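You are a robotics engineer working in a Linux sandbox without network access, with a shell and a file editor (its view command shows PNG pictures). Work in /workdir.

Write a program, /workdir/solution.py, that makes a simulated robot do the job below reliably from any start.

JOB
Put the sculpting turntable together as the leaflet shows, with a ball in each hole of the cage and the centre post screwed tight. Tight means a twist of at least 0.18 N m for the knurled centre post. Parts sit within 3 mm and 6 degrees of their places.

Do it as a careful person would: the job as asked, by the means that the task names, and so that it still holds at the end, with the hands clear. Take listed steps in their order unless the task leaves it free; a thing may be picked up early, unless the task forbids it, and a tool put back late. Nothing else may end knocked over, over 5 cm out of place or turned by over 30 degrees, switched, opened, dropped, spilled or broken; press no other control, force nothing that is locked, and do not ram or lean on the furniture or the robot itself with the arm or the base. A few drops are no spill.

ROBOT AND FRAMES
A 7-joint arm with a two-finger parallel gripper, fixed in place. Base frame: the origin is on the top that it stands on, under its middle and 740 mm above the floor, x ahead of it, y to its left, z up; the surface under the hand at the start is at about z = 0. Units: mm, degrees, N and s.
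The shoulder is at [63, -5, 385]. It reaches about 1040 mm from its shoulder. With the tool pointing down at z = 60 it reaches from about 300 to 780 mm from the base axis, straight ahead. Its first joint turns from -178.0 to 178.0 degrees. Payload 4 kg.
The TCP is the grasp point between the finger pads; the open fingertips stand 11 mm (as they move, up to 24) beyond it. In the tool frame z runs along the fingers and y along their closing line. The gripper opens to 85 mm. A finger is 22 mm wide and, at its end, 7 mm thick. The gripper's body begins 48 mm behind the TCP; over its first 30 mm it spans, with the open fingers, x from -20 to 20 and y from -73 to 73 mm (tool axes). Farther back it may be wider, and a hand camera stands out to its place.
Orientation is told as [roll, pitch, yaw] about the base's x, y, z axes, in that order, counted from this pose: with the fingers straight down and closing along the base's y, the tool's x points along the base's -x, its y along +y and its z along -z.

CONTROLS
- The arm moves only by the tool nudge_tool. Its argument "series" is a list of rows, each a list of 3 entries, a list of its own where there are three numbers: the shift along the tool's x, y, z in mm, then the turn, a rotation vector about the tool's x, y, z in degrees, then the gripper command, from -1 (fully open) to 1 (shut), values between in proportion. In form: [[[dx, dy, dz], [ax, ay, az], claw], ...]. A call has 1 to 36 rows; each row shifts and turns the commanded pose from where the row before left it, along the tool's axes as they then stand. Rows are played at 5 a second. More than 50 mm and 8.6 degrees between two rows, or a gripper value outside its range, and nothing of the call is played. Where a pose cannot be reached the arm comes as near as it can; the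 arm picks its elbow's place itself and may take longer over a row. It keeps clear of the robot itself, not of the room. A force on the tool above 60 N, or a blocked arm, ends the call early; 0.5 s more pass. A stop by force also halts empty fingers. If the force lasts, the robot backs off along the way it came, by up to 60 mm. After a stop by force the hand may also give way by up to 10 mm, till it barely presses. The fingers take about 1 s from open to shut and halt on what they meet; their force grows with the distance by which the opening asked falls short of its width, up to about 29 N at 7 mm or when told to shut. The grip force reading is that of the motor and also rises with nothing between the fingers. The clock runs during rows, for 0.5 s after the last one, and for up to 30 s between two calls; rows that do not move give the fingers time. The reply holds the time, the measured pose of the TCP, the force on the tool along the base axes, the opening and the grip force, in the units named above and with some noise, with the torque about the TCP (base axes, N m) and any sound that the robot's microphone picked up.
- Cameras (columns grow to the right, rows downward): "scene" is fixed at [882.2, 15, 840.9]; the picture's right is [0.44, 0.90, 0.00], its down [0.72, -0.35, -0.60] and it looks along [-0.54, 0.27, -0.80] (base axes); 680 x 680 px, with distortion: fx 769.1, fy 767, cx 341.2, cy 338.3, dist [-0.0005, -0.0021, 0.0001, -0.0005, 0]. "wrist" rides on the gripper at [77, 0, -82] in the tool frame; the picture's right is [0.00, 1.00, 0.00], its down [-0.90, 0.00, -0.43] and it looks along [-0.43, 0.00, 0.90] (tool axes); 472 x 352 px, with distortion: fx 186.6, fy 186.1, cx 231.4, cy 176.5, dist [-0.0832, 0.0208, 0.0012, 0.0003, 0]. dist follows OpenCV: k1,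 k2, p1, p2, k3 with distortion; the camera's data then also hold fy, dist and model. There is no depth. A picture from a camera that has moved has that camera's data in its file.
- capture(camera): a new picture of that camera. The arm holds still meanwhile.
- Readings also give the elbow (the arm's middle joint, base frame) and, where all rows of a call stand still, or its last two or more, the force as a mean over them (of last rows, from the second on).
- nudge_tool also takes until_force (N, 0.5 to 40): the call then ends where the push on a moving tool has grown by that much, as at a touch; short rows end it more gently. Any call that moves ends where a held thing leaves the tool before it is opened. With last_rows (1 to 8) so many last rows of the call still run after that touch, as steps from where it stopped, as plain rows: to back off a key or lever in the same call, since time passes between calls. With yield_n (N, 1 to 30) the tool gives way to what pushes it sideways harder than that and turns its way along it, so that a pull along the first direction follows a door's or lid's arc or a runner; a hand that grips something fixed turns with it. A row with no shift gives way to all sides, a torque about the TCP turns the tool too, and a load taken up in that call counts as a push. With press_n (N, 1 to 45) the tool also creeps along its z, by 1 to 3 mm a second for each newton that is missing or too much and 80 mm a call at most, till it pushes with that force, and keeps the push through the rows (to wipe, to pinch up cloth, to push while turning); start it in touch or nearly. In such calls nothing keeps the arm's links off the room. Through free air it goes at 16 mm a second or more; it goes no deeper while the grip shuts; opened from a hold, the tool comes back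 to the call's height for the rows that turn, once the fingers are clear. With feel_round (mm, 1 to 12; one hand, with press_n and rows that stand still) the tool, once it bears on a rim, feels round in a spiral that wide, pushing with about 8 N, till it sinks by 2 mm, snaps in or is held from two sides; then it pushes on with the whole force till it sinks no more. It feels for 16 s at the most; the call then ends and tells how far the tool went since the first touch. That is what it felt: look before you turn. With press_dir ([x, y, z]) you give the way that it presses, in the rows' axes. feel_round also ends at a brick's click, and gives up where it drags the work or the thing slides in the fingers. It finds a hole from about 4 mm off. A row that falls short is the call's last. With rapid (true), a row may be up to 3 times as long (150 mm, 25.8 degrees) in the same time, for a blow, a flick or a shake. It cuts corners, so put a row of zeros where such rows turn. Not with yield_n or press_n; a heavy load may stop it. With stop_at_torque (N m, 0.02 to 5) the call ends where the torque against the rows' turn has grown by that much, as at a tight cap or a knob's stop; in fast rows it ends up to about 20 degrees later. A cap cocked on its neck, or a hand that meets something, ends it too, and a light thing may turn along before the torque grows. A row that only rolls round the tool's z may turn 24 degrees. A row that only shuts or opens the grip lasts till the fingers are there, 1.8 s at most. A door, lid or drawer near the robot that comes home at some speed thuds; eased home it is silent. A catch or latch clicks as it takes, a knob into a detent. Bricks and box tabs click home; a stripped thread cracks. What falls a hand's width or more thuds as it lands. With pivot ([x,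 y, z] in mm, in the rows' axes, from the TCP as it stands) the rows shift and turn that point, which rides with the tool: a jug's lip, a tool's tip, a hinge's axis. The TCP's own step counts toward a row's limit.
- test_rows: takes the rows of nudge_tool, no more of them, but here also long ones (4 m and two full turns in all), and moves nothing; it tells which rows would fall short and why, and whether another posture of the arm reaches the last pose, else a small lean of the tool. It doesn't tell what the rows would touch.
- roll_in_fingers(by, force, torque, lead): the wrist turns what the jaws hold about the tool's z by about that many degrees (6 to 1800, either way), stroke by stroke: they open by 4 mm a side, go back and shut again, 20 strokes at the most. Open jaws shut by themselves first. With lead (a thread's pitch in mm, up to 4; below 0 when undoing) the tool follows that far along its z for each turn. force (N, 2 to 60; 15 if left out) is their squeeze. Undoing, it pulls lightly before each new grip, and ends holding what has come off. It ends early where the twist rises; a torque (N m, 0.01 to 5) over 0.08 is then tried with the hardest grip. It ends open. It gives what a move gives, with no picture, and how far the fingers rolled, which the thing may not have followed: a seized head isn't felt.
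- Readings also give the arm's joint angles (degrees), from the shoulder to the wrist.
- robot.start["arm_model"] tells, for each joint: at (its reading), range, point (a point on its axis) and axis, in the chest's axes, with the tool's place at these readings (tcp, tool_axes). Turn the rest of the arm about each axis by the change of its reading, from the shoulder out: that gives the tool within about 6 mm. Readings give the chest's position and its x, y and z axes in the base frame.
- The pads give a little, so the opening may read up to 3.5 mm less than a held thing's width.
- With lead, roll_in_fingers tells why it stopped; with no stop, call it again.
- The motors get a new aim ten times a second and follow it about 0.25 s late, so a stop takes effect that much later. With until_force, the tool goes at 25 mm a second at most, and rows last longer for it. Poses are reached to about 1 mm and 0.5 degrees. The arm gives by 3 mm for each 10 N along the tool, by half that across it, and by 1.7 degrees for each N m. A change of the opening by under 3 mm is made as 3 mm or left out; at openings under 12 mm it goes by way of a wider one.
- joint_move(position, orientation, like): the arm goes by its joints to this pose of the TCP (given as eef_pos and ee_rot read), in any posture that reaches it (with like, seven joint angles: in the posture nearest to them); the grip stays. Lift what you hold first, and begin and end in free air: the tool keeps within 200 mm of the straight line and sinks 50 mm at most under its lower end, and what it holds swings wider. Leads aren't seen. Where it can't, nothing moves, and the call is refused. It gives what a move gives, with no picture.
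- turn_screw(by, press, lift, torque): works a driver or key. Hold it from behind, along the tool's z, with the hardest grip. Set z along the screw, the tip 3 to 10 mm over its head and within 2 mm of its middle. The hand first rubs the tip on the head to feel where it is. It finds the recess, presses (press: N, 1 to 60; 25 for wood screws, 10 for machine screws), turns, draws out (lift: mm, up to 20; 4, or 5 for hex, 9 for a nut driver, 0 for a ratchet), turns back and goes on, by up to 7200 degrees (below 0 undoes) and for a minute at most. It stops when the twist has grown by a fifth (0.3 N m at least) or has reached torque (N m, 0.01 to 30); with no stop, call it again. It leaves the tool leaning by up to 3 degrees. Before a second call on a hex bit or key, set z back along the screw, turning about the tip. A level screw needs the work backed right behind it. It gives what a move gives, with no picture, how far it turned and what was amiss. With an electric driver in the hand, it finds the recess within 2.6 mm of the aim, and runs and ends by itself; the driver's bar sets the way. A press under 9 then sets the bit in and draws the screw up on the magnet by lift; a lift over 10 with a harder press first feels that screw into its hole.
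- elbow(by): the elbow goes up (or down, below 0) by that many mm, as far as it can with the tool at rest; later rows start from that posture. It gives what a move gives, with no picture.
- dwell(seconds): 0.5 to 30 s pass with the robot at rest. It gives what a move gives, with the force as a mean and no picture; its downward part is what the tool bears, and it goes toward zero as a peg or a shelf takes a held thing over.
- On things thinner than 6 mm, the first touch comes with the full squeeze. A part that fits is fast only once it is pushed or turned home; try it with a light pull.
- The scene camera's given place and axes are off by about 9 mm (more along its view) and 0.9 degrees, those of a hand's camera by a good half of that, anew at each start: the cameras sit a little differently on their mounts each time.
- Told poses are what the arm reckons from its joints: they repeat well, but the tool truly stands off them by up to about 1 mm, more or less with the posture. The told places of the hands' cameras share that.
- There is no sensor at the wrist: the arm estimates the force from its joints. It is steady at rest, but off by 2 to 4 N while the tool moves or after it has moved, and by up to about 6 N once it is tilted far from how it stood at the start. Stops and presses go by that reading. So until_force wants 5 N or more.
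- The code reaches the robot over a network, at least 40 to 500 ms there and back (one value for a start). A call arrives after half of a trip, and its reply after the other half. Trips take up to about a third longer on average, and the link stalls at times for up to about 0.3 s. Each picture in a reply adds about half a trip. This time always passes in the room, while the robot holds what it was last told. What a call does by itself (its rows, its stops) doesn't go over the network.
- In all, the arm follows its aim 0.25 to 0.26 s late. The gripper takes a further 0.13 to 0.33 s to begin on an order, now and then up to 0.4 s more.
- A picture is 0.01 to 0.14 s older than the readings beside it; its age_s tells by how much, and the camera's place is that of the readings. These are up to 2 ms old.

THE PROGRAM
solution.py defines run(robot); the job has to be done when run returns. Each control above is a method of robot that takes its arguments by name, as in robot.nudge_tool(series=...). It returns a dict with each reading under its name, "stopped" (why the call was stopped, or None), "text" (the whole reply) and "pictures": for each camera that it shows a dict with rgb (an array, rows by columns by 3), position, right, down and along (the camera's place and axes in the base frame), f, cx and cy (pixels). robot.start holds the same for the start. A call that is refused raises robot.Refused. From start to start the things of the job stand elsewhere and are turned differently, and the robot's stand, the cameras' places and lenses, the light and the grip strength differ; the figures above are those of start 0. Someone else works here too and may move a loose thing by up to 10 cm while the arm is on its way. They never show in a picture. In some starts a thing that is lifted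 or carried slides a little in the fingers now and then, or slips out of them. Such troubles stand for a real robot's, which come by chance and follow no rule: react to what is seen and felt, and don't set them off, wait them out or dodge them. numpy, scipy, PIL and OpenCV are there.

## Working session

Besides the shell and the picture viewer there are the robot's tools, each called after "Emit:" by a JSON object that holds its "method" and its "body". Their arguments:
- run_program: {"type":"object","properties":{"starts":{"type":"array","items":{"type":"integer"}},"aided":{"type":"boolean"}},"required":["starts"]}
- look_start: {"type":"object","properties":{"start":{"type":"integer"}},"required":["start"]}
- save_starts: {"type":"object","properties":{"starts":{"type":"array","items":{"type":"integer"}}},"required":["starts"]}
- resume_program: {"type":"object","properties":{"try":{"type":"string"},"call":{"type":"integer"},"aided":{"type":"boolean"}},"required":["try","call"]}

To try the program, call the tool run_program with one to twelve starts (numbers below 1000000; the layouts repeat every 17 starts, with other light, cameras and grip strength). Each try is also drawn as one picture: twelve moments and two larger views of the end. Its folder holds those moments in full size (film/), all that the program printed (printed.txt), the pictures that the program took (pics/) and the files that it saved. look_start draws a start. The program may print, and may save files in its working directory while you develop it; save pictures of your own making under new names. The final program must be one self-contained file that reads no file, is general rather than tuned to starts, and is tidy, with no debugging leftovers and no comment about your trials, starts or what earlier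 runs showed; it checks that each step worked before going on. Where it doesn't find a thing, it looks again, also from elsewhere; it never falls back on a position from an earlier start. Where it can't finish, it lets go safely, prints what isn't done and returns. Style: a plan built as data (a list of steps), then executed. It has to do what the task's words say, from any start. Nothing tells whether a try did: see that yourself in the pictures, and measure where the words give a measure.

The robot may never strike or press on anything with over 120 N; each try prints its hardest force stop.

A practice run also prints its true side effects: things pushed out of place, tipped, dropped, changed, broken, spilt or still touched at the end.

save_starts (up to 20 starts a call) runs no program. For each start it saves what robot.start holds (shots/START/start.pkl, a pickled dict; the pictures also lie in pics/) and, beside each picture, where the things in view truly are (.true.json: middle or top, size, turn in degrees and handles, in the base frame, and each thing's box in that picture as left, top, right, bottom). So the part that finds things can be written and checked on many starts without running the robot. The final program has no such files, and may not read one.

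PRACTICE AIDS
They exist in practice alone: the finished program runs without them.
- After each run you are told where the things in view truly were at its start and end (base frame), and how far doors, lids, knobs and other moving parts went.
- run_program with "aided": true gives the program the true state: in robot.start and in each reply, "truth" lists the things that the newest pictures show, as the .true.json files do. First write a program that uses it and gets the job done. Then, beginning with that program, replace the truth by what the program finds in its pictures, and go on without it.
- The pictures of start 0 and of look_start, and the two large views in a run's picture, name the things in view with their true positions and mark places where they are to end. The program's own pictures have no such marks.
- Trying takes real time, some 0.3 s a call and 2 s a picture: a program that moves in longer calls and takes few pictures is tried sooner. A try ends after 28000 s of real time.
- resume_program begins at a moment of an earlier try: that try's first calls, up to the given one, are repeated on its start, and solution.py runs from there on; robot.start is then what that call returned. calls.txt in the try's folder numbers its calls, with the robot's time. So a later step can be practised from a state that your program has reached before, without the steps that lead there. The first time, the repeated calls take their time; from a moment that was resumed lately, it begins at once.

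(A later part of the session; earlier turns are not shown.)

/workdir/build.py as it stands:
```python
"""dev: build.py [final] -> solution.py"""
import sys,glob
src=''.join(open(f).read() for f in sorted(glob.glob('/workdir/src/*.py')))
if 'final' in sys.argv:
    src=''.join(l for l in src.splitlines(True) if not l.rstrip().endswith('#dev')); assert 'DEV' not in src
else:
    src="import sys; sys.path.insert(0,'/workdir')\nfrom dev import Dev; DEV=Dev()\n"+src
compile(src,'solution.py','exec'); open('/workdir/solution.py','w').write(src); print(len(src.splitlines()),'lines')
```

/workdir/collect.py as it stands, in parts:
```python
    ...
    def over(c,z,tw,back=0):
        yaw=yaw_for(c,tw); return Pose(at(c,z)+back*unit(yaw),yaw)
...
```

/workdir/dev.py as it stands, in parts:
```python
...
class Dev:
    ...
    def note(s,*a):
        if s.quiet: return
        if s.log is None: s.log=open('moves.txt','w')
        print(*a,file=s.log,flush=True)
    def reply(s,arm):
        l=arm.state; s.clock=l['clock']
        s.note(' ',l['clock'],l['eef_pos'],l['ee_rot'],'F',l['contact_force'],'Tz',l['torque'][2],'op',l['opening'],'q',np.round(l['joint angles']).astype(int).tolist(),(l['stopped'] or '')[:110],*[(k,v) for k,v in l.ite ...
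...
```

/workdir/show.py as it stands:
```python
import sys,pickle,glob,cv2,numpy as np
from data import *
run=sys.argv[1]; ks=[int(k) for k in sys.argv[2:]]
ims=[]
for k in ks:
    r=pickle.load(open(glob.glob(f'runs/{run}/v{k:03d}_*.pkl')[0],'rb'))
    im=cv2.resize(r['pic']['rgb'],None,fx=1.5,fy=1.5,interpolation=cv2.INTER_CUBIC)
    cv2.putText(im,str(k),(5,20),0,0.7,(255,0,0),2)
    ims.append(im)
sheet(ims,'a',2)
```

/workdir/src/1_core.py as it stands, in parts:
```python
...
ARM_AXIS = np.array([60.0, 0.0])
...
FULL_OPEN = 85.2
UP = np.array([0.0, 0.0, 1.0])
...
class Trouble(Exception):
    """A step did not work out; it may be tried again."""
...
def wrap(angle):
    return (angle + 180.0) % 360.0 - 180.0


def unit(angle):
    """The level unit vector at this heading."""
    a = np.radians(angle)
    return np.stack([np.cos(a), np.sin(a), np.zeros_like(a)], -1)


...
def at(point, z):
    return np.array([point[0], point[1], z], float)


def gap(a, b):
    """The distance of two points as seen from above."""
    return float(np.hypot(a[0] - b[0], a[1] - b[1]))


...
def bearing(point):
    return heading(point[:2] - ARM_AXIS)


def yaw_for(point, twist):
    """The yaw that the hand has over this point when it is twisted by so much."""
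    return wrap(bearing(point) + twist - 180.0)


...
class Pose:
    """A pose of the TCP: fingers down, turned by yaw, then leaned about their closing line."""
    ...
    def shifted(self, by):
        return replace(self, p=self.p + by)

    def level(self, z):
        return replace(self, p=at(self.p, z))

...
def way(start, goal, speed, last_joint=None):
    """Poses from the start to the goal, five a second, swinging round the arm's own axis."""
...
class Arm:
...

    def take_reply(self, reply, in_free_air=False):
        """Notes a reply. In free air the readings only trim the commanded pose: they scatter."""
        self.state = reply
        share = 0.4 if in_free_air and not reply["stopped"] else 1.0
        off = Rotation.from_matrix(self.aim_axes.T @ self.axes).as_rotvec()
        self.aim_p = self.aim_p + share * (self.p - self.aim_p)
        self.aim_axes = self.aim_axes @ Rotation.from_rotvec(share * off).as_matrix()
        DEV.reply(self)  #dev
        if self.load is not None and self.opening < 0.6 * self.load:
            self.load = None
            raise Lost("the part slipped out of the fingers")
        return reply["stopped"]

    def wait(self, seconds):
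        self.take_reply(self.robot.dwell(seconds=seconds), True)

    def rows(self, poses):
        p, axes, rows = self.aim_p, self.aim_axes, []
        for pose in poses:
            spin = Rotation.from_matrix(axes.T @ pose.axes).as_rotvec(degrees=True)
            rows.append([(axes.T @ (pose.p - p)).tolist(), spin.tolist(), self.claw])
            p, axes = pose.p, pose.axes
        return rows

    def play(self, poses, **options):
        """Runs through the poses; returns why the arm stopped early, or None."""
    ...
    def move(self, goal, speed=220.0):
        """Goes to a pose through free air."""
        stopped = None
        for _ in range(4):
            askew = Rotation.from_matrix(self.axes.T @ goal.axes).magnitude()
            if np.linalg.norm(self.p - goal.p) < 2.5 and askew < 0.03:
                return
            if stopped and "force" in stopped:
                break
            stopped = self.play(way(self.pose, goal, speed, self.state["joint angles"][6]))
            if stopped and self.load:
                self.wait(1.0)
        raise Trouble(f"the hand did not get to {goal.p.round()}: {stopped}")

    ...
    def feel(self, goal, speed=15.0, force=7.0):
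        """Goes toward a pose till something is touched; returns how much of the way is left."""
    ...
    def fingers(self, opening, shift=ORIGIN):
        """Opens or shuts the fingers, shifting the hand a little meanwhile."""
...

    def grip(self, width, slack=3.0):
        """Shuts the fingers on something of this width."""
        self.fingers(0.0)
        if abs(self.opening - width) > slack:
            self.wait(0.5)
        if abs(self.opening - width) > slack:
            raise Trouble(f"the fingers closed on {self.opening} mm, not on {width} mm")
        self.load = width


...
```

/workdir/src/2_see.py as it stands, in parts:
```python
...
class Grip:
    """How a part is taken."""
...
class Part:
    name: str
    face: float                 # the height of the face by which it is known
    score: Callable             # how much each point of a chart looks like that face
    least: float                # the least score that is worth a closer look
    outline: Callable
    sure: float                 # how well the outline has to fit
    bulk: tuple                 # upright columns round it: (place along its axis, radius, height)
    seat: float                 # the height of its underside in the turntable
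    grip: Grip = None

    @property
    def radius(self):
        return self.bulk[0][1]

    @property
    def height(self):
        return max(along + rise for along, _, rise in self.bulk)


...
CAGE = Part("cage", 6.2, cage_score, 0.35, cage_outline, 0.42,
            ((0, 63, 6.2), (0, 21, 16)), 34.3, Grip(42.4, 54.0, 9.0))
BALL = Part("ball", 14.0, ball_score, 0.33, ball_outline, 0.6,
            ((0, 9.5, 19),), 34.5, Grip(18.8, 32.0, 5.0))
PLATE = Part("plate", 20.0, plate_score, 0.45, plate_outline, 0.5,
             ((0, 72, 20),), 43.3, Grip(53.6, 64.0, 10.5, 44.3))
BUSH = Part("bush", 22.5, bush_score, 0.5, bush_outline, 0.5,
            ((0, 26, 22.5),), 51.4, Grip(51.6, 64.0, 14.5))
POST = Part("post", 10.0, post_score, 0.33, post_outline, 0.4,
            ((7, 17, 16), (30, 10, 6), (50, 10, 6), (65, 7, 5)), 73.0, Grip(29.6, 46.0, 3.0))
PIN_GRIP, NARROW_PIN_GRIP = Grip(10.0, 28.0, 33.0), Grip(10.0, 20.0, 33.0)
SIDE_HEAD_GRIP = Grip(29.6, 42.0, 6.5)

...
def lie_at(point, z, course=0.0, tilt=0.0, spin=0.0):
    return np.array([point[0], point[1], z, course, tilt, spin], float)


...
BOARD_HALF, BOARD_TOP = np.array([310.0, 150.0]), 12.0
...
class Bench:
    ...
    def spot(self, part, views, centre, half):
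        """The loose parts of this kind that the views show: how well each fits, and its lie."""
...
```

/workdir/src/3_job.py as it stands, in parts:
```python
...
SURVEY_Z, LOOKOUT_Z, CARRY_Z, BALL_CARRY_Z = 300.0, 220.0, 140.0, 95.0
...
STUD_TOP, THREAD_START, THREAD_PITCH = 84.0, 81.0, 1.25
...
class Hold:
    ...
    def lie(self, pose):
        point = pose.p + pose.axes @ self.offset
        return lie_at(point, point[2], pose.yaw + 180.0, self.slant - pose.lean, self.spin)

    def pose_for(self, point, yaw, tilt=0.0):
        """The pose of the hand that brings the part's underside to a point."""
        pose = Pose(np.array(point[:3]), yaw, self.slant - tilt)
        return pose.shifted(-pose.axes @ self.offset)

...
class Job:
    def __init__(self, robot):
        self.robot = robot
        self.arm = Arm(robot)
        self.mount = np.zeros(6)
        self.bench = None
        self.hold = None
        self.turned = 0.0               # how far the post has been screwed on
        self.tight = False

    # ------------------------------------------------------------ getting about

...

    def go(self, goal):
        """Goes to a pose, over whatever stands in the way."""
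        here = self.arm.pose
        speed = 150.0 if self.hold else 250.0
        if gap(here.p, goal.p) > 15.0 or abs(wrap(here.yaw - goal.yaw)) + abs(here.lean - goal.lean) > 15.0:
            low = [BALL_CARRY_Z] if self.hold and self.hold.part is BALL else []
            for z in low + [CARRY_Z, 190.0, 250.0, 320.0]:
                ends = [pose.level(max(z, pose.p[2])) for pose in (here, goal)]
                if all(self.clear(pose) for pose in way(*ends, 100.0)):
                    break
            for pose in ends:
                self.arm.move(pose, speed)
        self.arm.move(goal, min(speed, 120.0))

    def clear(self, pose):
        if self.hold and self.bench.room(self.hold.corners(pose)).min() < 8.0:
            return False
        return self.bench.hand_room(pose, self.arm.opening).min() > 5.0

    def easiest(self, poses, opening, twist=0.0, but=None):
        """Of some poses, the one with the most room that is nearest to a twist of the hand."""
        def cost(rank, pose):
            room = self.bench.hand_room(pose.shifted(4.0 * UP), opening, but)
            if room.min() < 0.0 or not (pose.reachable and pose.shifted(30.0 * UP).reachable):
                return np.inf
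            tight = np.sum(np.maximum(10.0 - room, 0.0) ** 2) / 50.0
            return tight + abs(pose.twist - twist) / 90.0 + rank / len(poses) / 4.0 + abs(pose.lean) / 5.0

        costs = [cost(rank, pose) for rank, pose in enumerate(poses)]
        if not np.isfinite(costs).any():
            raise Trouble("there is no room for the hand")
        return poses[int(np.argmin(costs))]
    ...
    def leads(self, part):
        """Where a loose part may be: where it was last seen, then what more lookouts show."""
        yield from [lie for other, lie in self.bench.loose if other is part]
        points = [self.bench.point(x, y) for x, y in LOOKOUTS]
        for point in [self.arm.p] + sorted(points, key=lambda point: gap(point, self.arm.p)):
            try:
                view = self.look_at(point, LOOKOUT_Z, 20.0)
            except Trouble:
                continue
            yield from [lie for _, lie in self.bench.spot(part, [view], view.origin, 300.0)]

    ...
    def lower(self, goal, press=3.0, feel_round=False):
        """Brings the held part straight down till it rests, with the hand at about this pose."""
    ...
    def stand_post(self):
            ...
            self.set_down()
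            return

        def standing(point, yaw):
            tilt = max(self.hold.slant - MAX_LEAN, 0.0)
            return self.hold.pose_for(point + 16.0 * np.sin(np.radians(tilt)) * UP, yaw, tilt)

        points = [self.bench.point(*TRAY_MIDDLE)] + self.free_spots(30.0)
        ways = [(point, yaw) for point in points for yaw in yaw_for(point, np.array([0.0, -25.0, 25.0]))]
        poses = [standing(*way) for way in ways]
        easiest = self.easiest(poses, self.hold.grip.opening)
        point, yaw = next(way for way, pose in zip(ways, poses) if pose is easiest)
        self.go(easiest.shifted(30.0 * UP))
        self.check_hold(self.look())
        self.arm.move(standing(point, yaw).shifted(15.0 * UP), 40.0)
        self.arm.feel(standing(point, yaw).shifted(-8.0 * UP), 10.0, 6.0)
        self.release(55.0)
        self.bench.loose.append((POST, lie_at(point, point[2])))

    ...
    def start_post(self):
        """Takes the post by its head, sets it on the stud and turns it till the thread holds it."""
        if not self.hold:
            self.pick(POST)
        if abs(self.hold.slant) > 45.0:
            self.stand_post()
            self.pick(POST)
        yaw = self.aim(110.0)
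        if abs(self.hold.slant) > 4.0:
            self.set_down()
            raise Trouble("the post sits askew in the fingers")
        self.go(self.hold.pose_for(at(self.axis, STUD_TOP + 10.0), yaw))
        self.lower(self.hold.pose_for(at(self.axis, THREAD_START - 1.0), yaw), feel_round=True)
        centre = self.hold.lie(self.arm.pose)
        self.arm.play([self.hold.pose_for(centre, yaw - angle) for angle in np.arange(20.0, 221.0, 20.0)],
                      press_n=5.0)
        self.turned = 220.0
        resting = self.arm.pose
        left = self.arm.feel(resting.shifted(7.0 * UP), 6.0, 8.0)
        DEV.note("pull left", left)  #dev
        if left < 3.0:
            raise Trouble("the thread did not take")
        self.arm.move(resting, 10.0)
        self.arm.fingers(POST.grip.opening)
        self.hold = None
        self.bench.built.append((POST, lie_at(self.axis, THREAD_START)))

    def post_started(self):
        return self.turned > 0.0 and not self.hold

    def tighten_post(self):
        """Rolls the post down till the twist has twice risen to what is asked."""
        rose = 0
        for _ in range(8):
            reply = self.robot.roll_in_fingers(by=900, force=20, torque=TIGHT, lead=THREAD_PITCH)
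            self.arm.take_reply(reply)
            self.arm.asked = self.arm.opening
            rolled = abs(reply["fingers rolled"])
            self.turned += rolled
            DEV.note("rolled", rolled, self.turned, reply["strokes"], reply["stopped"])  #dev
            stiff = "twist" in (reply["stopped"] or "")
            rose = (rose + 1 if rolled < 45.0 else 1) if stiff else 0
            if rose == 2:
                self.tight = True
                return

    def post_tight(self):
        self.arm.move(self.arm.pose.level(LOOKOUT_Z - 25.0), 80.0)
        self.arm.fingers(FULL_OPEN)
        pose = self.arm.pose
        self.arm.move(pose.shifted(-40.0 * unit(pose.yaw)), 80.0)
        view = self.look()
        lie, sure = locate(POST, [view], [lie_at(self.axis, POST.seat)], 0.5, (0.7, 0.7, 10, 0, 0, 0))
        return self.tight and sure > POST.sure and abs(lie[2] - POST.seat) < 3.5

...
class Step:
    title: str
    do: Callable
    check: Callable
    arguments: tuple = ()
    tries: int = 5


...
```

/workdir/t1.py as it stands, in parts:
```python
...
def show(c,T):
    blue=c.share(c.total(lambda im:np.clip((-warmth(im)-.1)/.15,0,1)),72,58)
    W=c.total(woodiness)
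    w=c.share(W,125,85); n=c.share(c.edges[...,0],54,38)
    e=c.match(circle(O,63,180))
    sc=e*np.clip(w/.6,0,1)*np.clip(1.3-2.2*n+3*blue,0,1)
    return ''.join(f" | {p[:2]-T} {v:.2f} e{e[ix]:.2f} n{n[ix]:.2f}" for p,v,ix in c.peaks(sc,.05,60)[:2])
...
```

View /workdir/pics/a.png

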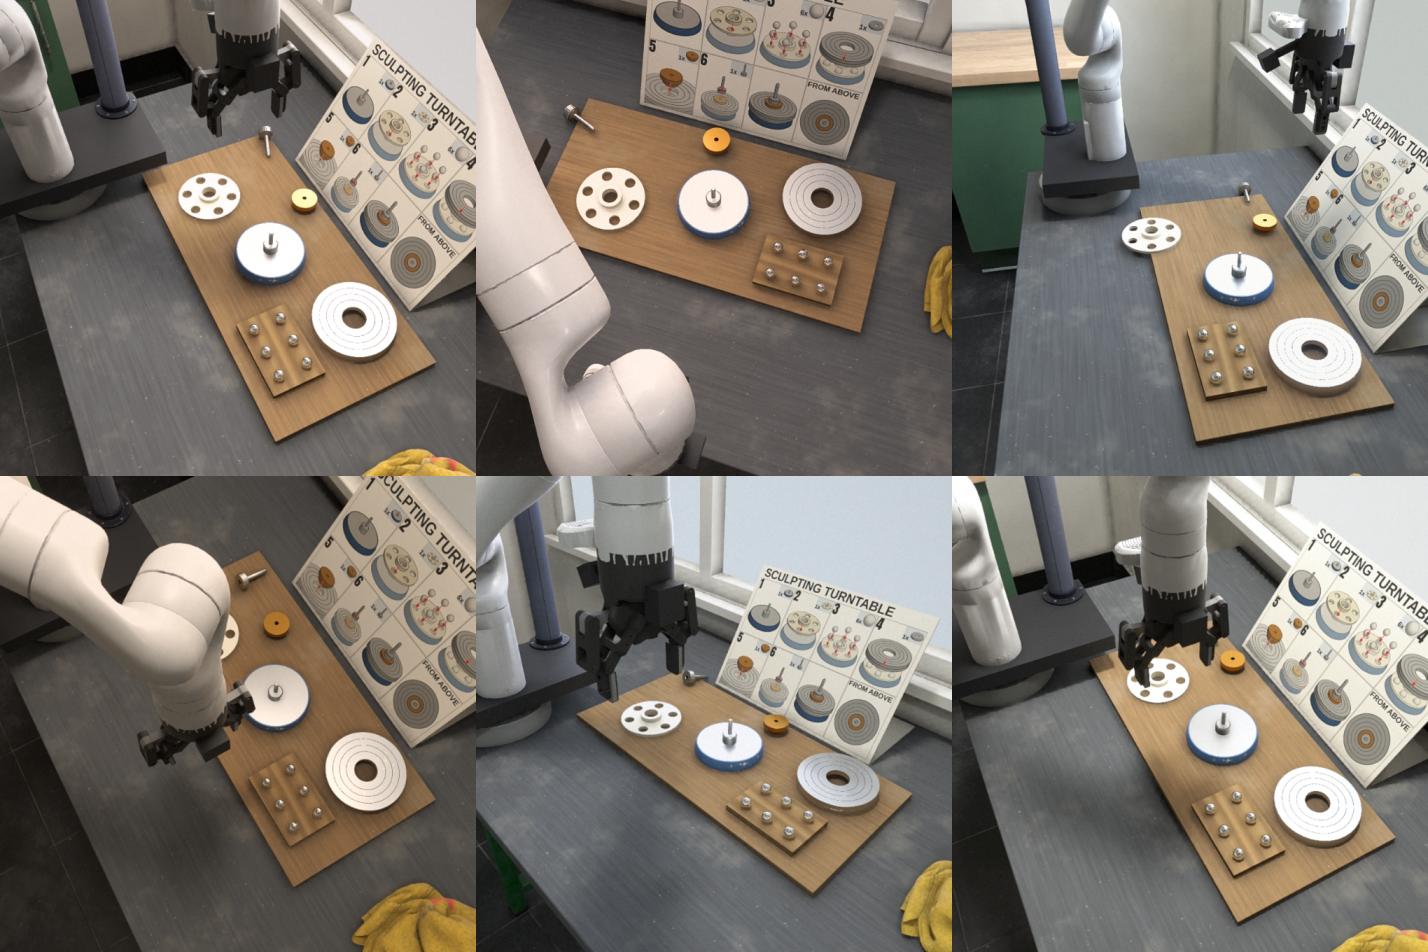

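```bash
cd /workdir
python3 - <<'EOF'
p='src/1_core.py'; s=open(p).read()
s=s.replace('''        if self.load is not None and self.opening < 0.6 * self.load:
''','''        if self.load and (self.opening < 0.6 * self.load or "left the tool" in (reply["stopped"] or "")):
''')
s=s.replace('''            if stopped and self.load:
                self.wait(1.0)
''','')
s=s.replace('''    def grip(self, width, slack=3.0):
        """Shuts the fingers on something of this width."""
''','''    def grip(self, width):
        """Shuts the fingers on something of this width."""
        slack = min(4.5, 0.3 * width)
''')
s=s.replace('''    def take_reply(self''','''    @property
    def tangled(self):
        """Whether the elbow has swung far round or the wrist has flipped over."""
        _, _, swing, _, roll, bend, _ = np.abs(self.state["joint angles"])
        return abs(self.pose.lean) < 25.0 and (swing > 70.0 or (roll > 100.0 and bend > 20.0))

    def take_reply(self''')
s=s.replace('''    def rows(self, poses):''','''    def untangle(self):
        """Takes up the plain posture, with the hand staying where it is."""
        plain = [bearing(self.p), 30.0, 0.0, 100.0, 0.0, 50.0, self.pose.twist]
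        self.take_reply(self.robot.joint_move(position=self.p.tolist(),
                                              orientation=list(self.state["ee_rot"]), like=plain))

    def rows(self, poses):''')
open(p,'w').write(s)

p='src/2_see.py'; s=open(p).read()
s=s.replace("Grip(42.4, 54.0, 9.0)","Grip(43.0, 54.0, 9.0)").replace("Grip(53.6, 64.0, 10.5, 44.3)","Grip(53.2, 64.0, 10.5, 44.3)")
s=s.replace("Grip(51.6, 64.0, 14.5)","Grip(50.2, 64.0, 13.0)").replace("Grip(29.6, 46.0, 3.0)","Grip(30.8, 46.0, 3.0)").replace("Grip(29.6, 42.0, 6.5)","Grip(30.8, 42.0, 6.5)")
open(p,'w').write(s)

p='src/3_job.py'; s=open(p).read()
a=s.index('    def go(self, goal):'); b=s.index('    def clear(self, pose):')
s=s[:a]+'''    def go(self, goal):
        """Goes to a pose, over whatever stands in the way."""
        self.cross(goal)
        if self.arm.tangled:
            self.untangle()
            self.cross(goal)
        self.arm.move(goal, 120.0)

    def cross(self, goal):
        """Brings the hand over a pose. It travels as upright as it can, and leans on the spot."""
        here = self.arm.pose
        if gap(here.p, goal.p) < 15.0 and abs(wrap(here.yaw - goal.yaw)) + abs(here.lean - goal.lean) < 15.0:
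            return
        low = [BALL_CARRY_Z] if self.hold and self.hold.part is BALL else []
        for z in low + [CARRY_Z, 190.0, 250.0, 320.0]:
            first, last = (pose.level(max(z, pose.p[2])) for pose in (here, goal))
            steep, flat = sorted((first, last), key=lambda pose: -abs(pose.lean))
            middle = replace(steep, lean=flat.lean)
            if all(map(self.clear, way(first, middle, 100.0) + way(middle, last, 100.0))):
                break
        for pose in (first, middle, last):
            self.arm.move(pose, 150.0 if self.hold else 250.0)

    def untangle(self):
        """Puts the arm's posture right, high over the board's front edge."""
        point = self.bench.point(0.0, -BOARD_HALF[1])
        point = at(ARM_AXIS, 330.0) + 450.0 * unit(bearing(point))
        self.cross(Pose(point, yaw_for(point, np.clip(self.arm.pose.twist, -120.0, 120.0))))
        self.arm.untangle()

'''+s[b:]
s=s.replace('''        ways = [(point, yaw) for point in points for yaw in yaw_for(point, np.array([0.0, -25.0, 25.0]))]
        poses = [standing(*way) for way in ways]
        easiest = self.easiest(poses, self.hold.grip.opening)
''','''        ways = [(point, yaw) for point in points for yaw in yaw_for(point, np.array([50.0, 70.0, -50.0]))]
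        poses = [standing(*way) for way in ways]
        easiest = self.easiest(poses, self.hold.grip.opening, 50.0)
''')
a=s.index('        self.lower(self.hold.pose_for(at(self.axis, THREAD_START - 1.0)'); b=s.index('    def post_started(self):')
s=s[:a]+'''        self.lower(self.hold.pose_for(at(self.axis, THREAD_START - 1.0), yaw), feel_round=True)
        centre = self.hold.lie(self.arm.pose)
        self.arm.play([self.hold.pose_for(centre, yaw - angle) for angle in np.arange(20.0, 201.0, 20.0)],
                      press_n=5.0)
        resting = self.arm.pose
        left = self.arm.feel(resting.shifted(7.0 * UP), 6.0, 8.0)
        DEV.note("pull left", left)  #dev
        if left < 3.0:
            raise Trouble("the thread did not take")
        self.arm.move(resting, 10.0)
        self.arm.fingers(POST.grip.opening)
        self.hold = None
        self.bench.built.append((POST, lie_at(resting.p, THREAD_START)))
        self.arm.move(replace(resting, yaw=yaw_for(resting.p, 70.0)))

'''+s[b:]
s=s.replace("        return self.turned > 0.0 and not self.hold\n","        return self.bench.built[-1][0] is POST\n")
s=s.replace('''        self.turned = 0.0               # how far the post has been screwed on
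''','')
s=s.replace('''            self.turned += rolled
''','').replace('rolled, self.turned, reply','rolled, reply')
s=s.replace('''    def post_tight(self):
''','''    def post_tight(self):
        axis = self.arm.p
''').replace("[lie_at(self.axis, POST.seat)], 0.5, (0.7, 0.7, 10, 0, 0, 0))","[lie_at(axis, POST.seat)], 1.5, (1.0, 1.0, 10, 0, 0, 0))")
s=s.replace('''            self.hold = None
            self.arm.fingers(FULL_OPEN)

''','''            self.hold, self.lost_at = None, self.arm.p
            self.arm.fingers(FULL_OPEN)

''')
s=s.replace('''        self.tight = False

''','''        self.lost_at = None             # where a part last slipped out of the fingers
        self.tight = False

''')
s=s.replace('''        for point in [self.arm.p] + sorted(points, key=lambda point: gap(point, self.arm.p)):''','''        first = self.arm.p if self.lost_at is None else self.lost_at
        for point in [first] + sorted(points, key=lambda point: gap(point, first)):''')
s=s.replace("    tries: int = 5","    tries: int = 8")
open(p,'w').write(s)
EOF
python3 build.py
cat > sm.sh <<'EOF'
#!/bin/bash
# summary of runs with prefix $1
for d in /workdir/runs/$1_start*; do echo "$(basename $d): $(grep -c '^view' $d/moves.txt) views; maxq3 $(grep -o 'q \[.*\]' $d/moves.txt | awk -F'[][,]' '{v=$4<0?-$4:$4; if(v>m)m=v; w=$6<0?-$6:$6; if(w>n)n=w} END{print m, "maxq5", n}'); jm $(grep -c joint_move $d/calls.txt)"; grep -v '^Done' $d/printed.txt | cut -c1-150 | uniq -c; done
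EOF
chmod +x sm.sh
```

```text
1406 lines
```

Emit:
{"method": "run_program", "body": {"starts": [2,3,8,9,14,15,0,5], "aided": true}}

```text
start 2: the program ran to its end; ended at 896 s after 299 calls; force stops 0; side effects: none; picture: runs/015_start2/film.png
truly, at the start (base frame, mm): white ball cage middle [245.0, 223.0, 20.0], turned 0.0 degrees; steel ball middle [565.0, 168.0, 31.0], turned 0.0 degrees; steel ball middle [610.0, 168.0, 31.0], turned 0.0 degrees; steel ball middle [655.0, 168.0, 31.0], turned 0.0 degrees; steel ball middle [565.0, 218.0, 31.0], turned 0.0 degrees; steel ball middle [610.0, 218.0, 31.0], turned 0.0 degrees; steel ball middle [655.0, 218.0, 31.0], turned 0.0 degrees; aluminium turntable plate middle [635.0, 333.0, 22.0], turned 0.0 degrees; bronze bush middle [270.0, 378.0, 23.0], turned 72.0 degrees; knurled centre post middle [173.0, 371.0, 23.0], turned 119.0 degrees
truly, at the end (base frame, mm): aluminium turntable plate middle [427.0, 267.0, 53.0], turned -4.0 degrees; bronze bush middle [428.0, 267.0, 62.0], turned 38.0 degrees; knurled centre post middle [428.0, 267.0, 108.0], turned -6.0 degrees; blue turntable foot middle [428.0, 267.0, 48.0], turned -10.0 degrees; turntable parts board middle [430.0, 268.0, 12.0], turned 0.0 degrees; turntable leaflet middle [430.0, 535.0, 133.0], turned 0.0 degrees
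Done: look the bench over
Done: cage over the spindle
Done: ball 1 into the cage
Done: ball 2 into the cage
Done: ball 3 into the cage
Done: ball 4 into the cage
Done: ball 5 into the cage
Done: ball 6 into the cage
Done: plate onto the balls
Done: bush into the plate
Done: centre post stood on its head
Done: centre post onto the stud
Not done: centre post screwed tight

start 3: the program ran to its end; ended at 642 s after 259 calls; force stops 0; side effects: none; picture: runs/015_start3/film.png
truly, at the start (base frame, mm): white ball cage middle [245.0, 173.0, 20.0], turned 0.0 degrees; steel ball middle [565.0, 118.0, 31.0], turned 0.0 degrees; steel ball middle [610.0, 118.0, 31.0], turned 0.0 degrees; steel ball middle [655.0, 118.0, 31.0], turned 0.0 degrees; steel ball middle [565.0, 168.0, 31.0], turned 0.0 degrees; steel ball middle [610.0, 168.0, 31.0], turned 0.0 degrees; steel ball middle [655.0, 168.0, 31.0], turned 0.0 degrees; aluminium turntable plate middle [616.0, 284.0, 22.0], turned 163.0 degrees; bronze bush middle [396.0, 341.0, 23.0], turned 104.0 degrees; knurled centre post middle [129.0, 311.0, 17.0], turned 156.0 degrees
truly, at the end (base frame, mm): aluminium turntable plate middle [429.0, 218.0, 53.0], turned 166.0 degrees; bronze bush middle [429.0, 218.0, 62.0], turned 67.0 degrees; knurled centre post middle [429.0, 218.0, 108.0], turned -4.0 degrees; blue turntable foot middle [429.0, 218.0, 48.0], turned -2.0 degrees; turntable parts board middle [430.0, 218.0, 12.0], turned 0.0 degrees; turntable leaflet middle [430.0, 485.0, 133.0], turned 0.0 degrees
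Done: look the bench over
cage over the spindle: the part slipped out of the fingers
Done: cage over the spindle
Done: ball 1 into the cage
Done: ball 2 into the cage
Done: ball 3 into the cage
Done: ball 4 into the cage
Done: ball 5 into the cage
Done: ball 6 into the cage
Done: plate onto the balls
Done: bush into the plate
Done: centre post stood on its head
Done: centre post onto the stud
Done: centre post screwed tight

start 8: the program ran to its end; ended at 703 s after 350 calls; force stops 0; side effects: none; picture: runs/015_start8/film.png
truly, at the start (base frame, mm): white ball cage middle [195.0, 223.0, 20.0], turned 0.0 degrees; steel ball middle [515.0, 168.0, 31.0], turned 0.0 degrees; steel ball middle [560.0, 168.0, 31.0], turned 0.0 degrees; steel ball middle [605.0, 168.0, 31.0], turned 0.0 degrees; steel ball middle [515.0, 218.0, 31.0], turned 0.0 degrees; steel ball middle [560.0, 218.0, 31.0], turned 0.0 degrees; steel ball middle [605.0, 218.0, 31.0], turned 0.0 degrees; aluminium turntable plate middle [585.0, 333.0, 22.0], turned 0.0 degrees; bronze bush middle [368.0, 384.0, 23.0], turned -154.0 degrees; knurled centre post middle [97.0, 345.0, 23.0], turned 45.0 degrees; turntable leaflet middle [381.0, 535.0, 133.0], turned 0.0 degrees; blue turntable foot middle [380.0, 268.0, 48.0], turned 0.0 degrees; turntable parts board middle [380.0, 268.0, 12.0], turned 0.0 degrees
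truly, at the end (base frame, mm): aluminium turntable plate middle [378.0, 266.0, 53.0], turned 7.0 degrees; bronze bush middle [379.0, 267.0, 62.0], turned 175.0 degrees; knurled centre post middle [539.0, 326.0, 47.0], turned -78.0 degrees; blue turntable foot middle [378.0, 266.0, 48.0], turned 0.0 degrees; turntable parts board middle [380.0, 268.0, 12.0], turned 0.0 degrees; turntable leaflet middle [381.0, 535.0, 133.0], turned 0.0 degrees; yellow t-shirt middle [875.0, 266.0, 35.0], its own corners (two of the hem, then the upper outer ends) [[871.0, 186.0, 2.0], [852.0, 262.0, 1.0], [973.0, 283.0, 1.0], [802.0, 206.0, 3.0]], the middle of its top edge [928.0, 358.0, 2.0], 17% lying open
Done: look the bench over
Done: cage over the spindle
Done: ball 1 into the cage
Done: ball 2 into the cage
Done: ball 3 into the cage
Done: ball 4 into the cage
Done: ball 5 into the cage
Done: ball 6 into the cage
Done: plate onto the balls
Done: bush into the plate
Done: centre post stood on its head
centre post onto the stud: the post stopped 9 mm short of its place
centre post onto the stud: the post stopped 8 mm short of its place
centre post onto the stud: the post stopped 8 mm short of its place
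centre post onto the stud: the post stopped 8 mm short of its place
centre post onto the stud: the post stopped 8 mm short of its place
centre post onto the stud: the post stopped 7 mm short of its place
centre post onto the stud: the post stopped 7 mm short of its place
centre post onto the stud: the post sits askew in the fingers
Not done: centre post onto the stud; centre post screwed tight

start 9: the program ran to its end; ended at 780 s after 327 calls; force stops 0; side effects: none; picture: runs/015_start9/film.png
truly, at the start (base frame, mm): white ball cage middle [245.0, 223.0, 20.0], turned 0.0 degrees; steel ball middle [565.0, 168.0, 31.0], turned 0.0 degrees; steel ball middle [610.0, 168.0, 31.0], turned 0.0 degrees; steel ball middle [655.0, 168.0, 31.0], turned 0.0 degrees; steel ball middle [565.0, 218.0, 31.0], turned 0.0 degrees; steel ball middle [610.0, 218.0, 31.0], turned 0.0 degrees; steel ball middle [655.0, 218.0, 31.0], turned 0.0 degrees; aluminium turntable plate middle [635.0, 333.0, 22.0], turned 0.0 degrees; bronze bush middle [301.0, 350.0, 23.0], turned 67.0 degrees; knurled centre post middle [176.0, 369.0, 23.0], turned 95.0 degrees; blue turntable foot middle [430.0, 268.0, 48.0], turned 0.0 degrees; turntable parts board middle [430.0, 268.0, 12.0], turned 0.0 degrees
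truly, at the end (base frame, mm): aluminium turntable plate middle [430.0, 268.0, 53.0], turned 2.0 degrees; bronze bush middle [431.0, 269.0, 62.0], turned 45.0 degrees; knurled centre post middle [430.0, 268.0, 108.0], turned -14.0 degrees; blue turntable foot middle [430.0, 268.0, 48.0], turned -2.0 degrees; turntable parts board middle [430.0, 268.0, 12.0], turned 0.0 degrees; turntable leaflet middle [430.0, 535.0, 133.0], turned 0.0 degrees
Done: look the bench over
Done: cage over the spindle
Done: ball 1 into the cage
Done: ball 2 into the cage
Done: ball 3 into the cage
Done: ball 4 into the cage
Done: ball 5 into the cage
Done: ball 6 into the cage
Done: plate onto the balls
Done: bush into the plate
centre post stood on its head: the part slipped out of the fingers
Done: centre post stood on its head
Done: centre post onto the stud
Done: centre post screwed tight

start 14: the program ran to its end; ended at 769 s after 398 calls; force stops 0; side effects: none; picture: runs/015_start14/film.png
truly, at the start (base frame, mm): white ball cage middle [245.0, 223.0, 20.0], turned 0.0 degrees; steel ball middle [565.0, 168.0, 31.0], turned 0.0 degrees; steel ball middle [610.0, 168.0, 31.0], turned 0.0 degrees; steel ball middle [655.0, 168.0, 31.0], turned 0.0 degrees; steel ball middle [565.0, 218.0, 31.0], turned 0.0 degrees; steel ball middle [610.0, 218.0, 31.0], turned 0.0 degrees; steel ball middle [655.0, 218.0, 31.0], turned 0.0 degrees; aluminium turntable plate middle [635.0, 333.0, 22.0], turned 0.0 degrees; bronze bush middle [312.0, 345.0, 23.0], turned 178.0 degrees; knurled centre post middle [200.0, 392.0, 23.0], turned -13.0 degrees; turntable leaflet middle [430.0, 535.0, 133.0], turned 0.0 degrees; blue turntable foot middle [430.0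, 268.0, 48.0], turned 0.0 degrees; turntable parts board middle [430.0, 268.0, 12.0], turned 0.0 degrees
truly, at the end (base frame, mm): aluminium turntable plate middle [419.0, 259.0, 53.0], turned 5.0 degrees; bronze bush middle [420.0, 259.0, 62.0], turned 179.0 degrees; knurled centre post middle [268.0, 203.0, 47.0], turned -113.0 degrees; blue turntable foot middle [419.0, 259.0, 48.0], turned 0.0 degrees; turntable parts board middle [430.0, 268.0, 12.0], turned 0.0 degrees; turntable leaflet middle [430.0, 535.0, 133.0], turned 0.0 degrees
Done: look the bench over
Done: cage over the spindle
Done: ball 1 into the cage
Done: ball 2 into the cage
Done: ball 3 into the cage
Done: ball 4 into the cage
Done: ball 5 into the cage
Done: ball 6 into the cage
Done: plate onto the balls
Done: bush into the plate
Done: centre post stood on its head
centre post onto the stud: the post stopped 7 mm short of its place
centre post onto the stud: the post stopped 7 mm short of its place
centre post onto the stud: the post stopped 6 mm short of its place
centre post onto the stud: the post stopped 5 mm short of its place
centre post onto the stud: the post stopped 5 mm short of its place
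centre post onto the stud: the post stopped 4 mm short of its place
centre post onto the stud: the post stopped 5 mm short of its place
centre post onto the stud: the post stopped 4 mm short of its place
Not done: centre post onto the stud; centre post screwed tight

start 15: the program ran to its end; ended at 698 s after 367 calls; force stops 0; side effects: none; picture: runs/015_start15/film.png
truly, at the start (base frame, mm): white ball cage middle [195.0, 273.0, 20.0], turned 0.0 degrees; steel ball middle [515.0, 218.0, 31.0], turned 0.0 degrees; steel ball middle [560.0, 218.0, 31.0], turned 0.0 degrees; steel ball middle [605.0, 218.0, 31.0], turned 0.0 degrees; steel ball middle [515.0, 268.0, 31.0], turned 0.0 degrees; steel ball middle [560.0, 268.0, 31.0], turned 0.0 degrees; steel ball middle [605.0, 268.0, 31.0], turned 0.0 degrees; aluminium turntable plate middle [585.0, 383.0, 22.0], turned 0.0 degrees; bronze bush middle [224.0, 431.0, 23.0], turned 38.0 degrees; blue turntable foot middle [380.0, 318.0, 48.0], turned 0.0 degrees; turntable parts board middle [380.0, 318.0, 12.0], turned 0.0 degrees; turntable leaflet middle [380.0, 585.0, 133.0], turned 0.0 degrees
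truly, at the end (base frame, mm): aluminium turntable plate middle [368.0, 308.0, 53.0], turned 10.0 degrees; bronze bush middle [368.0, 309.0, 62.0], turned 13.0 degrees; knurled centre post middle [218.0, 256.0, 47.0], turned -54.0 degrees; blue turntable foot middle [367.0, 309.0, 48.0], turned 1.0 degrees; turntable parts board middle [380.0, 318.0, 12.0], turned 0.0 degrees; turntable leaflet middle [380.0, 585.0, 133.0], turned 0.0 degrees
Done: look the bench over
Done: cage over the spindle
Done: ball 1 into the cage
Done: ball 2 into the cage
Done: ball 3 into the cage
Done: ball 4 into the cage
Done: ball 5 into the cage
ball 6 into the cage: the ball is not to be found
Done: ball 6 into the cage
Done: plate onto the balls
Done: bush into the plate
Done: centre post stood on its head
centre post onto the stud: the post stopped 7 mm short of its place
centre post onto the stud: the post stopped 7 mm short of its place
centre post onto the stud: the post stopped 6 mm short of its place
centre post onto the stud: the post stopped 6 mm short of its place
centre post onto the stud: the post stopped 6 mm short of its place
centre post onto the stud: the post stopped 6 mm short of its place
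centre post onto the stud: the post stopped 5 mm short of its place
centre post onto the stud: the post stopped 5 mm short of its place
Not done: centre post onto the stud; centre post screwed tight

start 0: the program ran to its end; ended at 696 s after 288 calls; force stops 0; side effects: none; picture: runs/015_start0/film.png
truly, at the start (base frame, mm): white ball cage middle [195.0, 273.0, 20.0], turned 0.0 degrees; steel ball middle [515.0, 218.0, 31.0], turned 0.0 degrees; steel ball middle [560.0, 218.0, 31.0], turned 0.0 degrees; steel ball middle [605.0, 218.0, 31.0], turned 0.0 degrees; steel ball middle [515.0, 268.0, 31.0], turned 0.0 degrees; steel ball middle [560.0, 268.0, 31.0], turned 0.0 degrees; steel ball middle [605.0, 268.0, 31.0], turned 0.0 degrees; aluminium turntable plate middle [569.0, 381.0, 22.0], turned -15.0 degrees; bronze bush middle [298.0, 437.0, 23.0], turned -4.0 degrees; knurled centre post middle [113.0, 447.0, 23.0], turned -20.0 degrees; blue turntable foot middle [380.0, 318.0, 48.0], turned 0.0 degrees; turntable parts board middle [380.0, 318.0, 12.0], turned 0.0 degrees; turntable leaflet middle [380.0, 585.0, 133.0], turned 0.0 degrees
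truly, at the end (base frame, mm): aluminium turntable plate middle [374.0, 305.0, 53.0], turned -17.0 degrees; bronze bush middle [374.0, 305.0, 62.0], turned -27.0 degrees; knurled centre post middle [374.0, 304.0, 108.0], turned -35.0 degrees; blue turntable foot middle [374.0, 304.0, 48.0], turned -3.0 degrees; turntable parts board middle [380.0, 318.0, 12.0], turned 0.0 degrees; turntable leaflet middle [380.0, 585.0, 133.0], turned 0.0 degrees
Done: look the bench over
Done: cage over the spindle
Done: ball 1 into the cage
Done: ball 2 into the cage
Done: ball 3 into the cage
Done: ball 4 into the cage
Done: ball 5 into the cage
Done: ball 6 into the cage
Done: plate onto the balls
bush into the plate: the bush stopped 11 mm short of its place
Done: bush into the plate
Done: centre post stood on its head
Done: centre post onto the stud
Done: centre post screwed tight

start 5: the program ran to its end; ended at 379 s after 176 calls; force stops 0; side effects: none; picture: runs/015_start5/film.png
truly, at the start (base frame, mm): white ball cage middle [195.0, 273.0, 20.0], turned 0.0 degrees; steel ball middle [515.0, 218.0, 31.0], turned 0.0 degrees; steel ball middle [560.0, 218.0, 31.0], turned 0.0 degrees; steel ball middle [605.0, 218.0, 31.0], turned 0.0 degrees; steel ball middle [515.0, 268.0, 31.0], turned 0.0 degrees; steel ball middle [560.0, 268.0, 31.0], turned 0.0 degrees; steel ball middle [605.0, 268.0, 31.0], turned 0.0 degrees; aluminium turntable plate middle [585.0, 383.0, 22.0], turned 0.0 degrees; bronze bush middle [185.0, 423.0, 23.0], turned 9.0 degrees; knurled centre post middle [61.0, 450.0, 17.0], turned 139.0 degrees; blue turntable foot middle [380.0, 318.0, 48.0], turned 0.0 degrees; turntable parts board middle [380.0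, 318.0, 12.0], turned 0.0 degrees; turntable leaflet middle [380.0, 585.0, 133.0], turned 0.0 degrees
truly, at the end (base frame, mm): white ball cage middle [371.0, 317.0, 42.0], turned -24.0 degrees; steel ball middle [515.0, 218.0, 31.0], turned 0.0 degrees; steel ball middle [560.0, 218.0, 31.0], turned 0.0 degrees; steel ball middle [605.0, 218.0, 31.0], turned 0.0 degrees; steel ball middle [515.0, 268.0, 31.0], turned 0.0 degrees; steel ball middle [560.0, 268.0, 31.0], turned 0.0 degrees; steel ball middle [605.0, 268.0, 31.0], turned 0.0 degrees; aluminium turntable plate middle [585.0, 383.0, 22.0], turned 0.0 degrees; bronze bush middle [185.0, 423.0, 23.0], turned 9.0 degrees; knurled centre post middle [61.0, 450.0, 17.0], turned 139.0 degrees; blue turntable foot middle [371.0, 317.0, 48.0], turned -1.0 degrees; turntable parts board middle [380.0, 318.0, 12.0], turned 0.0 degrees; turntable leaflet middle [380.0, 585.0, 133.0], turned 0.0 degrees
Done: look the bench over
cage over the spindle: the cage is not to be found
cage over the spindle: the cage is not to be found
cage over the spindle: the cage is not to be found
cage over the spindle: the cage is not to be found
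cage over the spindle: the cage is not to be found
cage over the spindle: the cage is not to be found
cage over the spindle: the cage is not to be found
Not done: cage over the spindle; ball 1 into the cage; ball 2 into the cage; ball 3 into the cage; ball 4 into the cage; ball 5 into the cage; ball 6 into the cage; plate onto the balls; bush into the plate; centre post stood on its head; centre post onto the stud; centre post screwed tight
```

```bash
cd /workdir; cat > lg.sh <<'EOF'
#!/bin/bash
# lg.sh RUN PATTERN [N] [SKIP]: compact log from first match
sed -n "/$2/,\$p" /workdir/runs/$1/moves.txt | grep -v '^sighting' | sed -E 's/stopped in row [0-9]+: the force on the tool changed.*/TOUCH/; s/ Tz [-0-9.]+//; s/, /,/g; s/ +/ /g; s/ true tilt/ tilt/; s/match /m/; s/share /s/; s/\[-?0\.[0-9],-?0\.[0-9],/[/' | ( [ -z "$Q" ] && sed -E 's/ q \[[^]]*\]//' || cat ) | tail -n +$((${4:-0}+1)) | head -${3:-30} | cut -c1-${W:-140}
EOF
chmod +x lg.sh; ./sm.sh 015 | grep views; echo; ./lg.sh 015_start8 '== centre post onto the stud start_post' 36 0;  echo; ./lg.sh 015_start5 '== cage over' 30; echo; ./lg.sh 015_start2 'pull left' 22
```

```text
015_start0: 55 views; maxq3 63 maxq5 55; jm 0
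015_start14: 71 views; maxq3  61 maxq5 56; jm 0
015_start15: 67 views; maxq3 66 maxq5  60; jm 0
015_start2: 53 views; maxq3 59 maxq5 63; jm 0
015_start3: 50 views; maxq3 64 maxq5 56; jm 0
015_start5: 77 views; maxq3  53 maxq5 43; jm 0
015_start8: 56 views; maxq3 62 maxq5 49; jm 0
015_start9: 59 views; maxq3 70 maxq5  63; jm 0

== centre post onto the stud start_post
view 47 look
lie post [558.3 190.6 24. 0. 0. 0. ] m0.54 s0.58 ERR [ 0.3 -0.4 0. ] tilt 0 yaw -86.0
lie post [629.7 141.3 27. 181.2 94.1 0. ] m0.34 s0.40 ERR [ 36.7 -50.4 -34.5] tilt 0 yaw -86.0
 471.0 [540.4,185.0,140.3] [-158.7] F [0.2,0.6,-1.2] op 45.6 
 472.0 [558.6,190.3,139.5] [-159.2] F [-1.6,0.2,-0.3] op 45.6 
view 48 look
lie post [558.2 190.8 24. 0. 0. 0. ] m0.70 s0.78 ERR [ 0.2 -0.2 -0. ] tilt 0 yaw -86.0
 478.2 [558.5,190.1,51.4] [-159.2] F [1.8,1.1,2.0] op 45.6 
 480.0 [558.6,190.7,51.4] [-159.2] F [-1.3,0.3,2.1] op 29.6 
hold post [-0.4 0. 27.4] 0.0
 482.2 [558.1,190.3,76.1] [-159.2] F [-1.3,1.8,-2.7] op 29.6 
 483.7 [558.8,190.9,140.7] [-159.2] F [0.0,0.6,-2.3] op 29.6 
 488.0 [413.6,238.2,140.8] [-40.1] F [0.1,1.9,1.3] op 29.6 
view 49 look
lie post [409.5 241.1 121.4 139.9 1.7 -20.8] m0.53 s0.85 ERR [-5.3 2.8 8.4] tilt 1 yaw 28.0
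in hand post [ 5.3 -0.3 -8. ] 1.9 0.67
lie post [413.9 238. 113.4 139.9 -0.1 -20.8] m0.00 s0.00 ERR [-0.1 -1. 0.4] tilt 1 yaw 28.0
lie bush [378.7 266.7 51.4 0. 0. 4.3] m0.80 s0.82 ERR [-1.3 -0.3 0.7] tilt 0 yaw 175.0
 490.2 [383.7,262.7,140.8] [-39.8] F [0.6,0.7,-1.7] op 29.6 
 491.3 [383.3,263.7,140.4] [0.2,2.1,-40.1] F [-0.2] op 29.6 
 492.6 [382.8,263.4,112.9] [0.1,2.0,-40.0] F [0.4] op 29.6 
 494.4 [383.0,263.2,110.6] [0.0,2.1,-40.1] F [-1.0,0.2,2.1] op 29.6 TOUCH
 496.0 [383.0,263.1,110.7] [0.0,2.1,-40.1] F [-1.9,-0.2,2.7] op 29.6 TOUCH
 507.2 [380.8,266.9,108.2] [-0.9,2.0,-39.9] F [-2.6,0.1,1.1] op 29.6 stopped in row 3: it sank and bears again,or is held from two sides; th
 [24.2,44.4,-20.6,110.4,24.8,30.8,78.9]
elbow: [328.8,114.9,686.8]
joints allow a turn about the tool's z of: [340.0,-130.0]
the tool went since the first touch: [-2.4,3.9,-2.6]
chest position: [384.8]
chest axes: [[1.0,0.0,0.0],[0.0,1.0,0.0],[1.0]]
stopped in row 3: it sank and bears again,or is held from two sides; the commanded pose is now the measured one
 508.8 [380.7,266.8,108.1] [-0.6,2.0,-39.8] F [-1.9,0.7,0.8] op 29.6 TOUCH
 510.4 [380.6,266.7,108.0] [0.1,2.0,-39.8] F [-1.4,0.9,0.7] op 29.6 TOUCH
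 511.5 [380.2,266.8,113.1] [0.2,2.0,-39.7] F [-1.7,1.8,-1.5] op 29.6 
!! the post stopped 9 mm short of its place

== cage over the spindle stack
 51.3 [365.0,264.0,220.5] [-139.0] F [0.7,-3.4,1.0] op 54.4 
 53.4 [193.9,272.4,139.4] [-116.2] F [0.5,-2.1,1.1] op 54.4 
 54.5 [195.1,273.0,71.8] [-116.3] F [0.9,-1.2,1.0] op 54.4 
view 12 look
lie cage [195.1 272.5 12. 0. 0. 0.1] m0.95 s0.97 ERR [ 0.1 -0.5 0. ] tilt 0 yaw 0.0
 57.2 [194.9,272.5,43.6] [-116.3] F [0.6,-1.3,1.5] op 54.4 
 59.1 [195.3,272.4,43.8] [-116.3] F [4.0,-2.8,2.3] op 41.6 
hold cage [ 0. 0. 31.8] -0.1
 60.9 [195.0,272.1,68.5] [-116.3] F [2.1,-2.0,0.4] op 40.8 
 62.1 [194.9,271.7,140.9] [-116.3] F [0.6,-1.1,0.5] op 40.8 
 64.3 [326.7,264.2,139.5] [-135.5] F [0.6,-1.1,1.7] op 40.8 
view 13 look
lie cage [327.2 263.9 107.2 44.6 0.3 -67.4] m0.63 s0.86 ERR [ 0.2 -1.1 -0.8] tilt 0 yaw -23.0
in hand cage [0.1 0.6 0.5] 0.4 0.73
lie cage [326.7 264.2 107.7 44.6 -0.1 -63.6] m0.00 s0.00 ERR [-0.3 -0.8 -0.3] tilt 0 yaw -23.0
lie foot [380.2 317. 12. 0. 0. -0. ] m0.92 s1.00 ERR [ 0.2 -1. 0. ] tilt 0 yaw 0.0
 65.8 [380.4,316.9,139.6] [-135.5] F [0.7,-2.4,-0.1] op 40.8 
 66.7 [379.8,316.7,127.5] [-135.4] F [0.8,-1.3,1.8] op 40.8 
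 67.5 [380.9,317.2,127.5] [-135.4] F [0.4,-2.5,1.2] op 40.8 
 68.3 [380.7,317.1,127.4] [-135.4] F [0.3,-2.5,1.3] op 40.8 
 69.1 [380.8,317.1,127.4] [-135.4] F [0.4,-2.5,1.2] op 40.8 
 69.9 [379.7,316.8,128.4] [-135.4] F [-0.6,-2.3,0.8] op 40.8 
 75.2 [379.8,317.1,69.4] [-135.4] F [1.1,-1.0,2.1] op 40.8 TOUCH
 76.5 [380.0,317.2,69.4] [-135.4] F [1.8,-0.8,2.0] op 40.8 TOUCH
 88.7 [370.4,317.0,67.5] [-136.1] F [2.6,-10.7,10.9] op 40.8 
 force: [0.8,-2.38,8.63]
torque: [0.42,0.41,-0.04]
opening: 40.8
finger_force: 24.4

pull left 7.621264833297433
 466.6 [428.6,267.9,106.4] [116.3] F [1.5,0.2,0.9] op 46.0 
 472.1 [428.5,268.3,106.3] [-73.6] F [1.5,1.5,0.9] op 46.5 
== centre post onto the stud post_started
== centre post screwed tight tighten_post
 537.6 [429.2,267.6,103.1] [105.9] F [0.2,-0.4,0.4] op 47.1 
rolled 900.0 6 None
 600.3 [429.1,268.2,101.1] [5.3] F [1.3,0.3,1.4] op 45.3 
rolled 820.0 6 None
 640.8 [429.0,268.3,100.4] [162.7] F [1.0,0.3,-0.1] op 45.5 the twist at the wrist rose to the torque asked for
rolled 233.0 4 the twist at the wrist rose to the torque asked for
 672.5 [429.0,268.0,101.4] [161.9] F [1.0,0.6,1.3] op 45.5 the twist at the wrist rose to the torque asked for
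rolled 212.0 4 the twist at the wrist rose to the torque asked for
 723.8 [429.3,268.2,102.4] [114.5] F [1.3,0.0,0.1] op 45.5 the twist at the wrist rose to the torque asked for
rolled 407.0 5 the twist at the wrist rose to the torque asked for
 800.9 [429.3,267.9,103.4] [-112.5] F [0.7,0.8,1.1] op 45.5 the twist at the wrist rose to the torque asked for
rolled 433.0 9 the twist at the wrist rose to the torque asked for
 858.1 [427.9,268.4,105.4] [-0.2,-1.0,150.9] F [1.3,0.4,0.0] op 45.5 the twist at the wrist rose to the torque asked for
rolled 492.0 7 the twist at the wrist rose to the torque asked for
 887.5 [427.2,266.4,106.5] [-166.4] F [0.4,1.6,1.7] op 45.5 the twist at the wrist rose to the torque asked for
rolled 196.0 4 the twist at the wrist rose to the torque asked for
== centre post screwed tight post_tight
```

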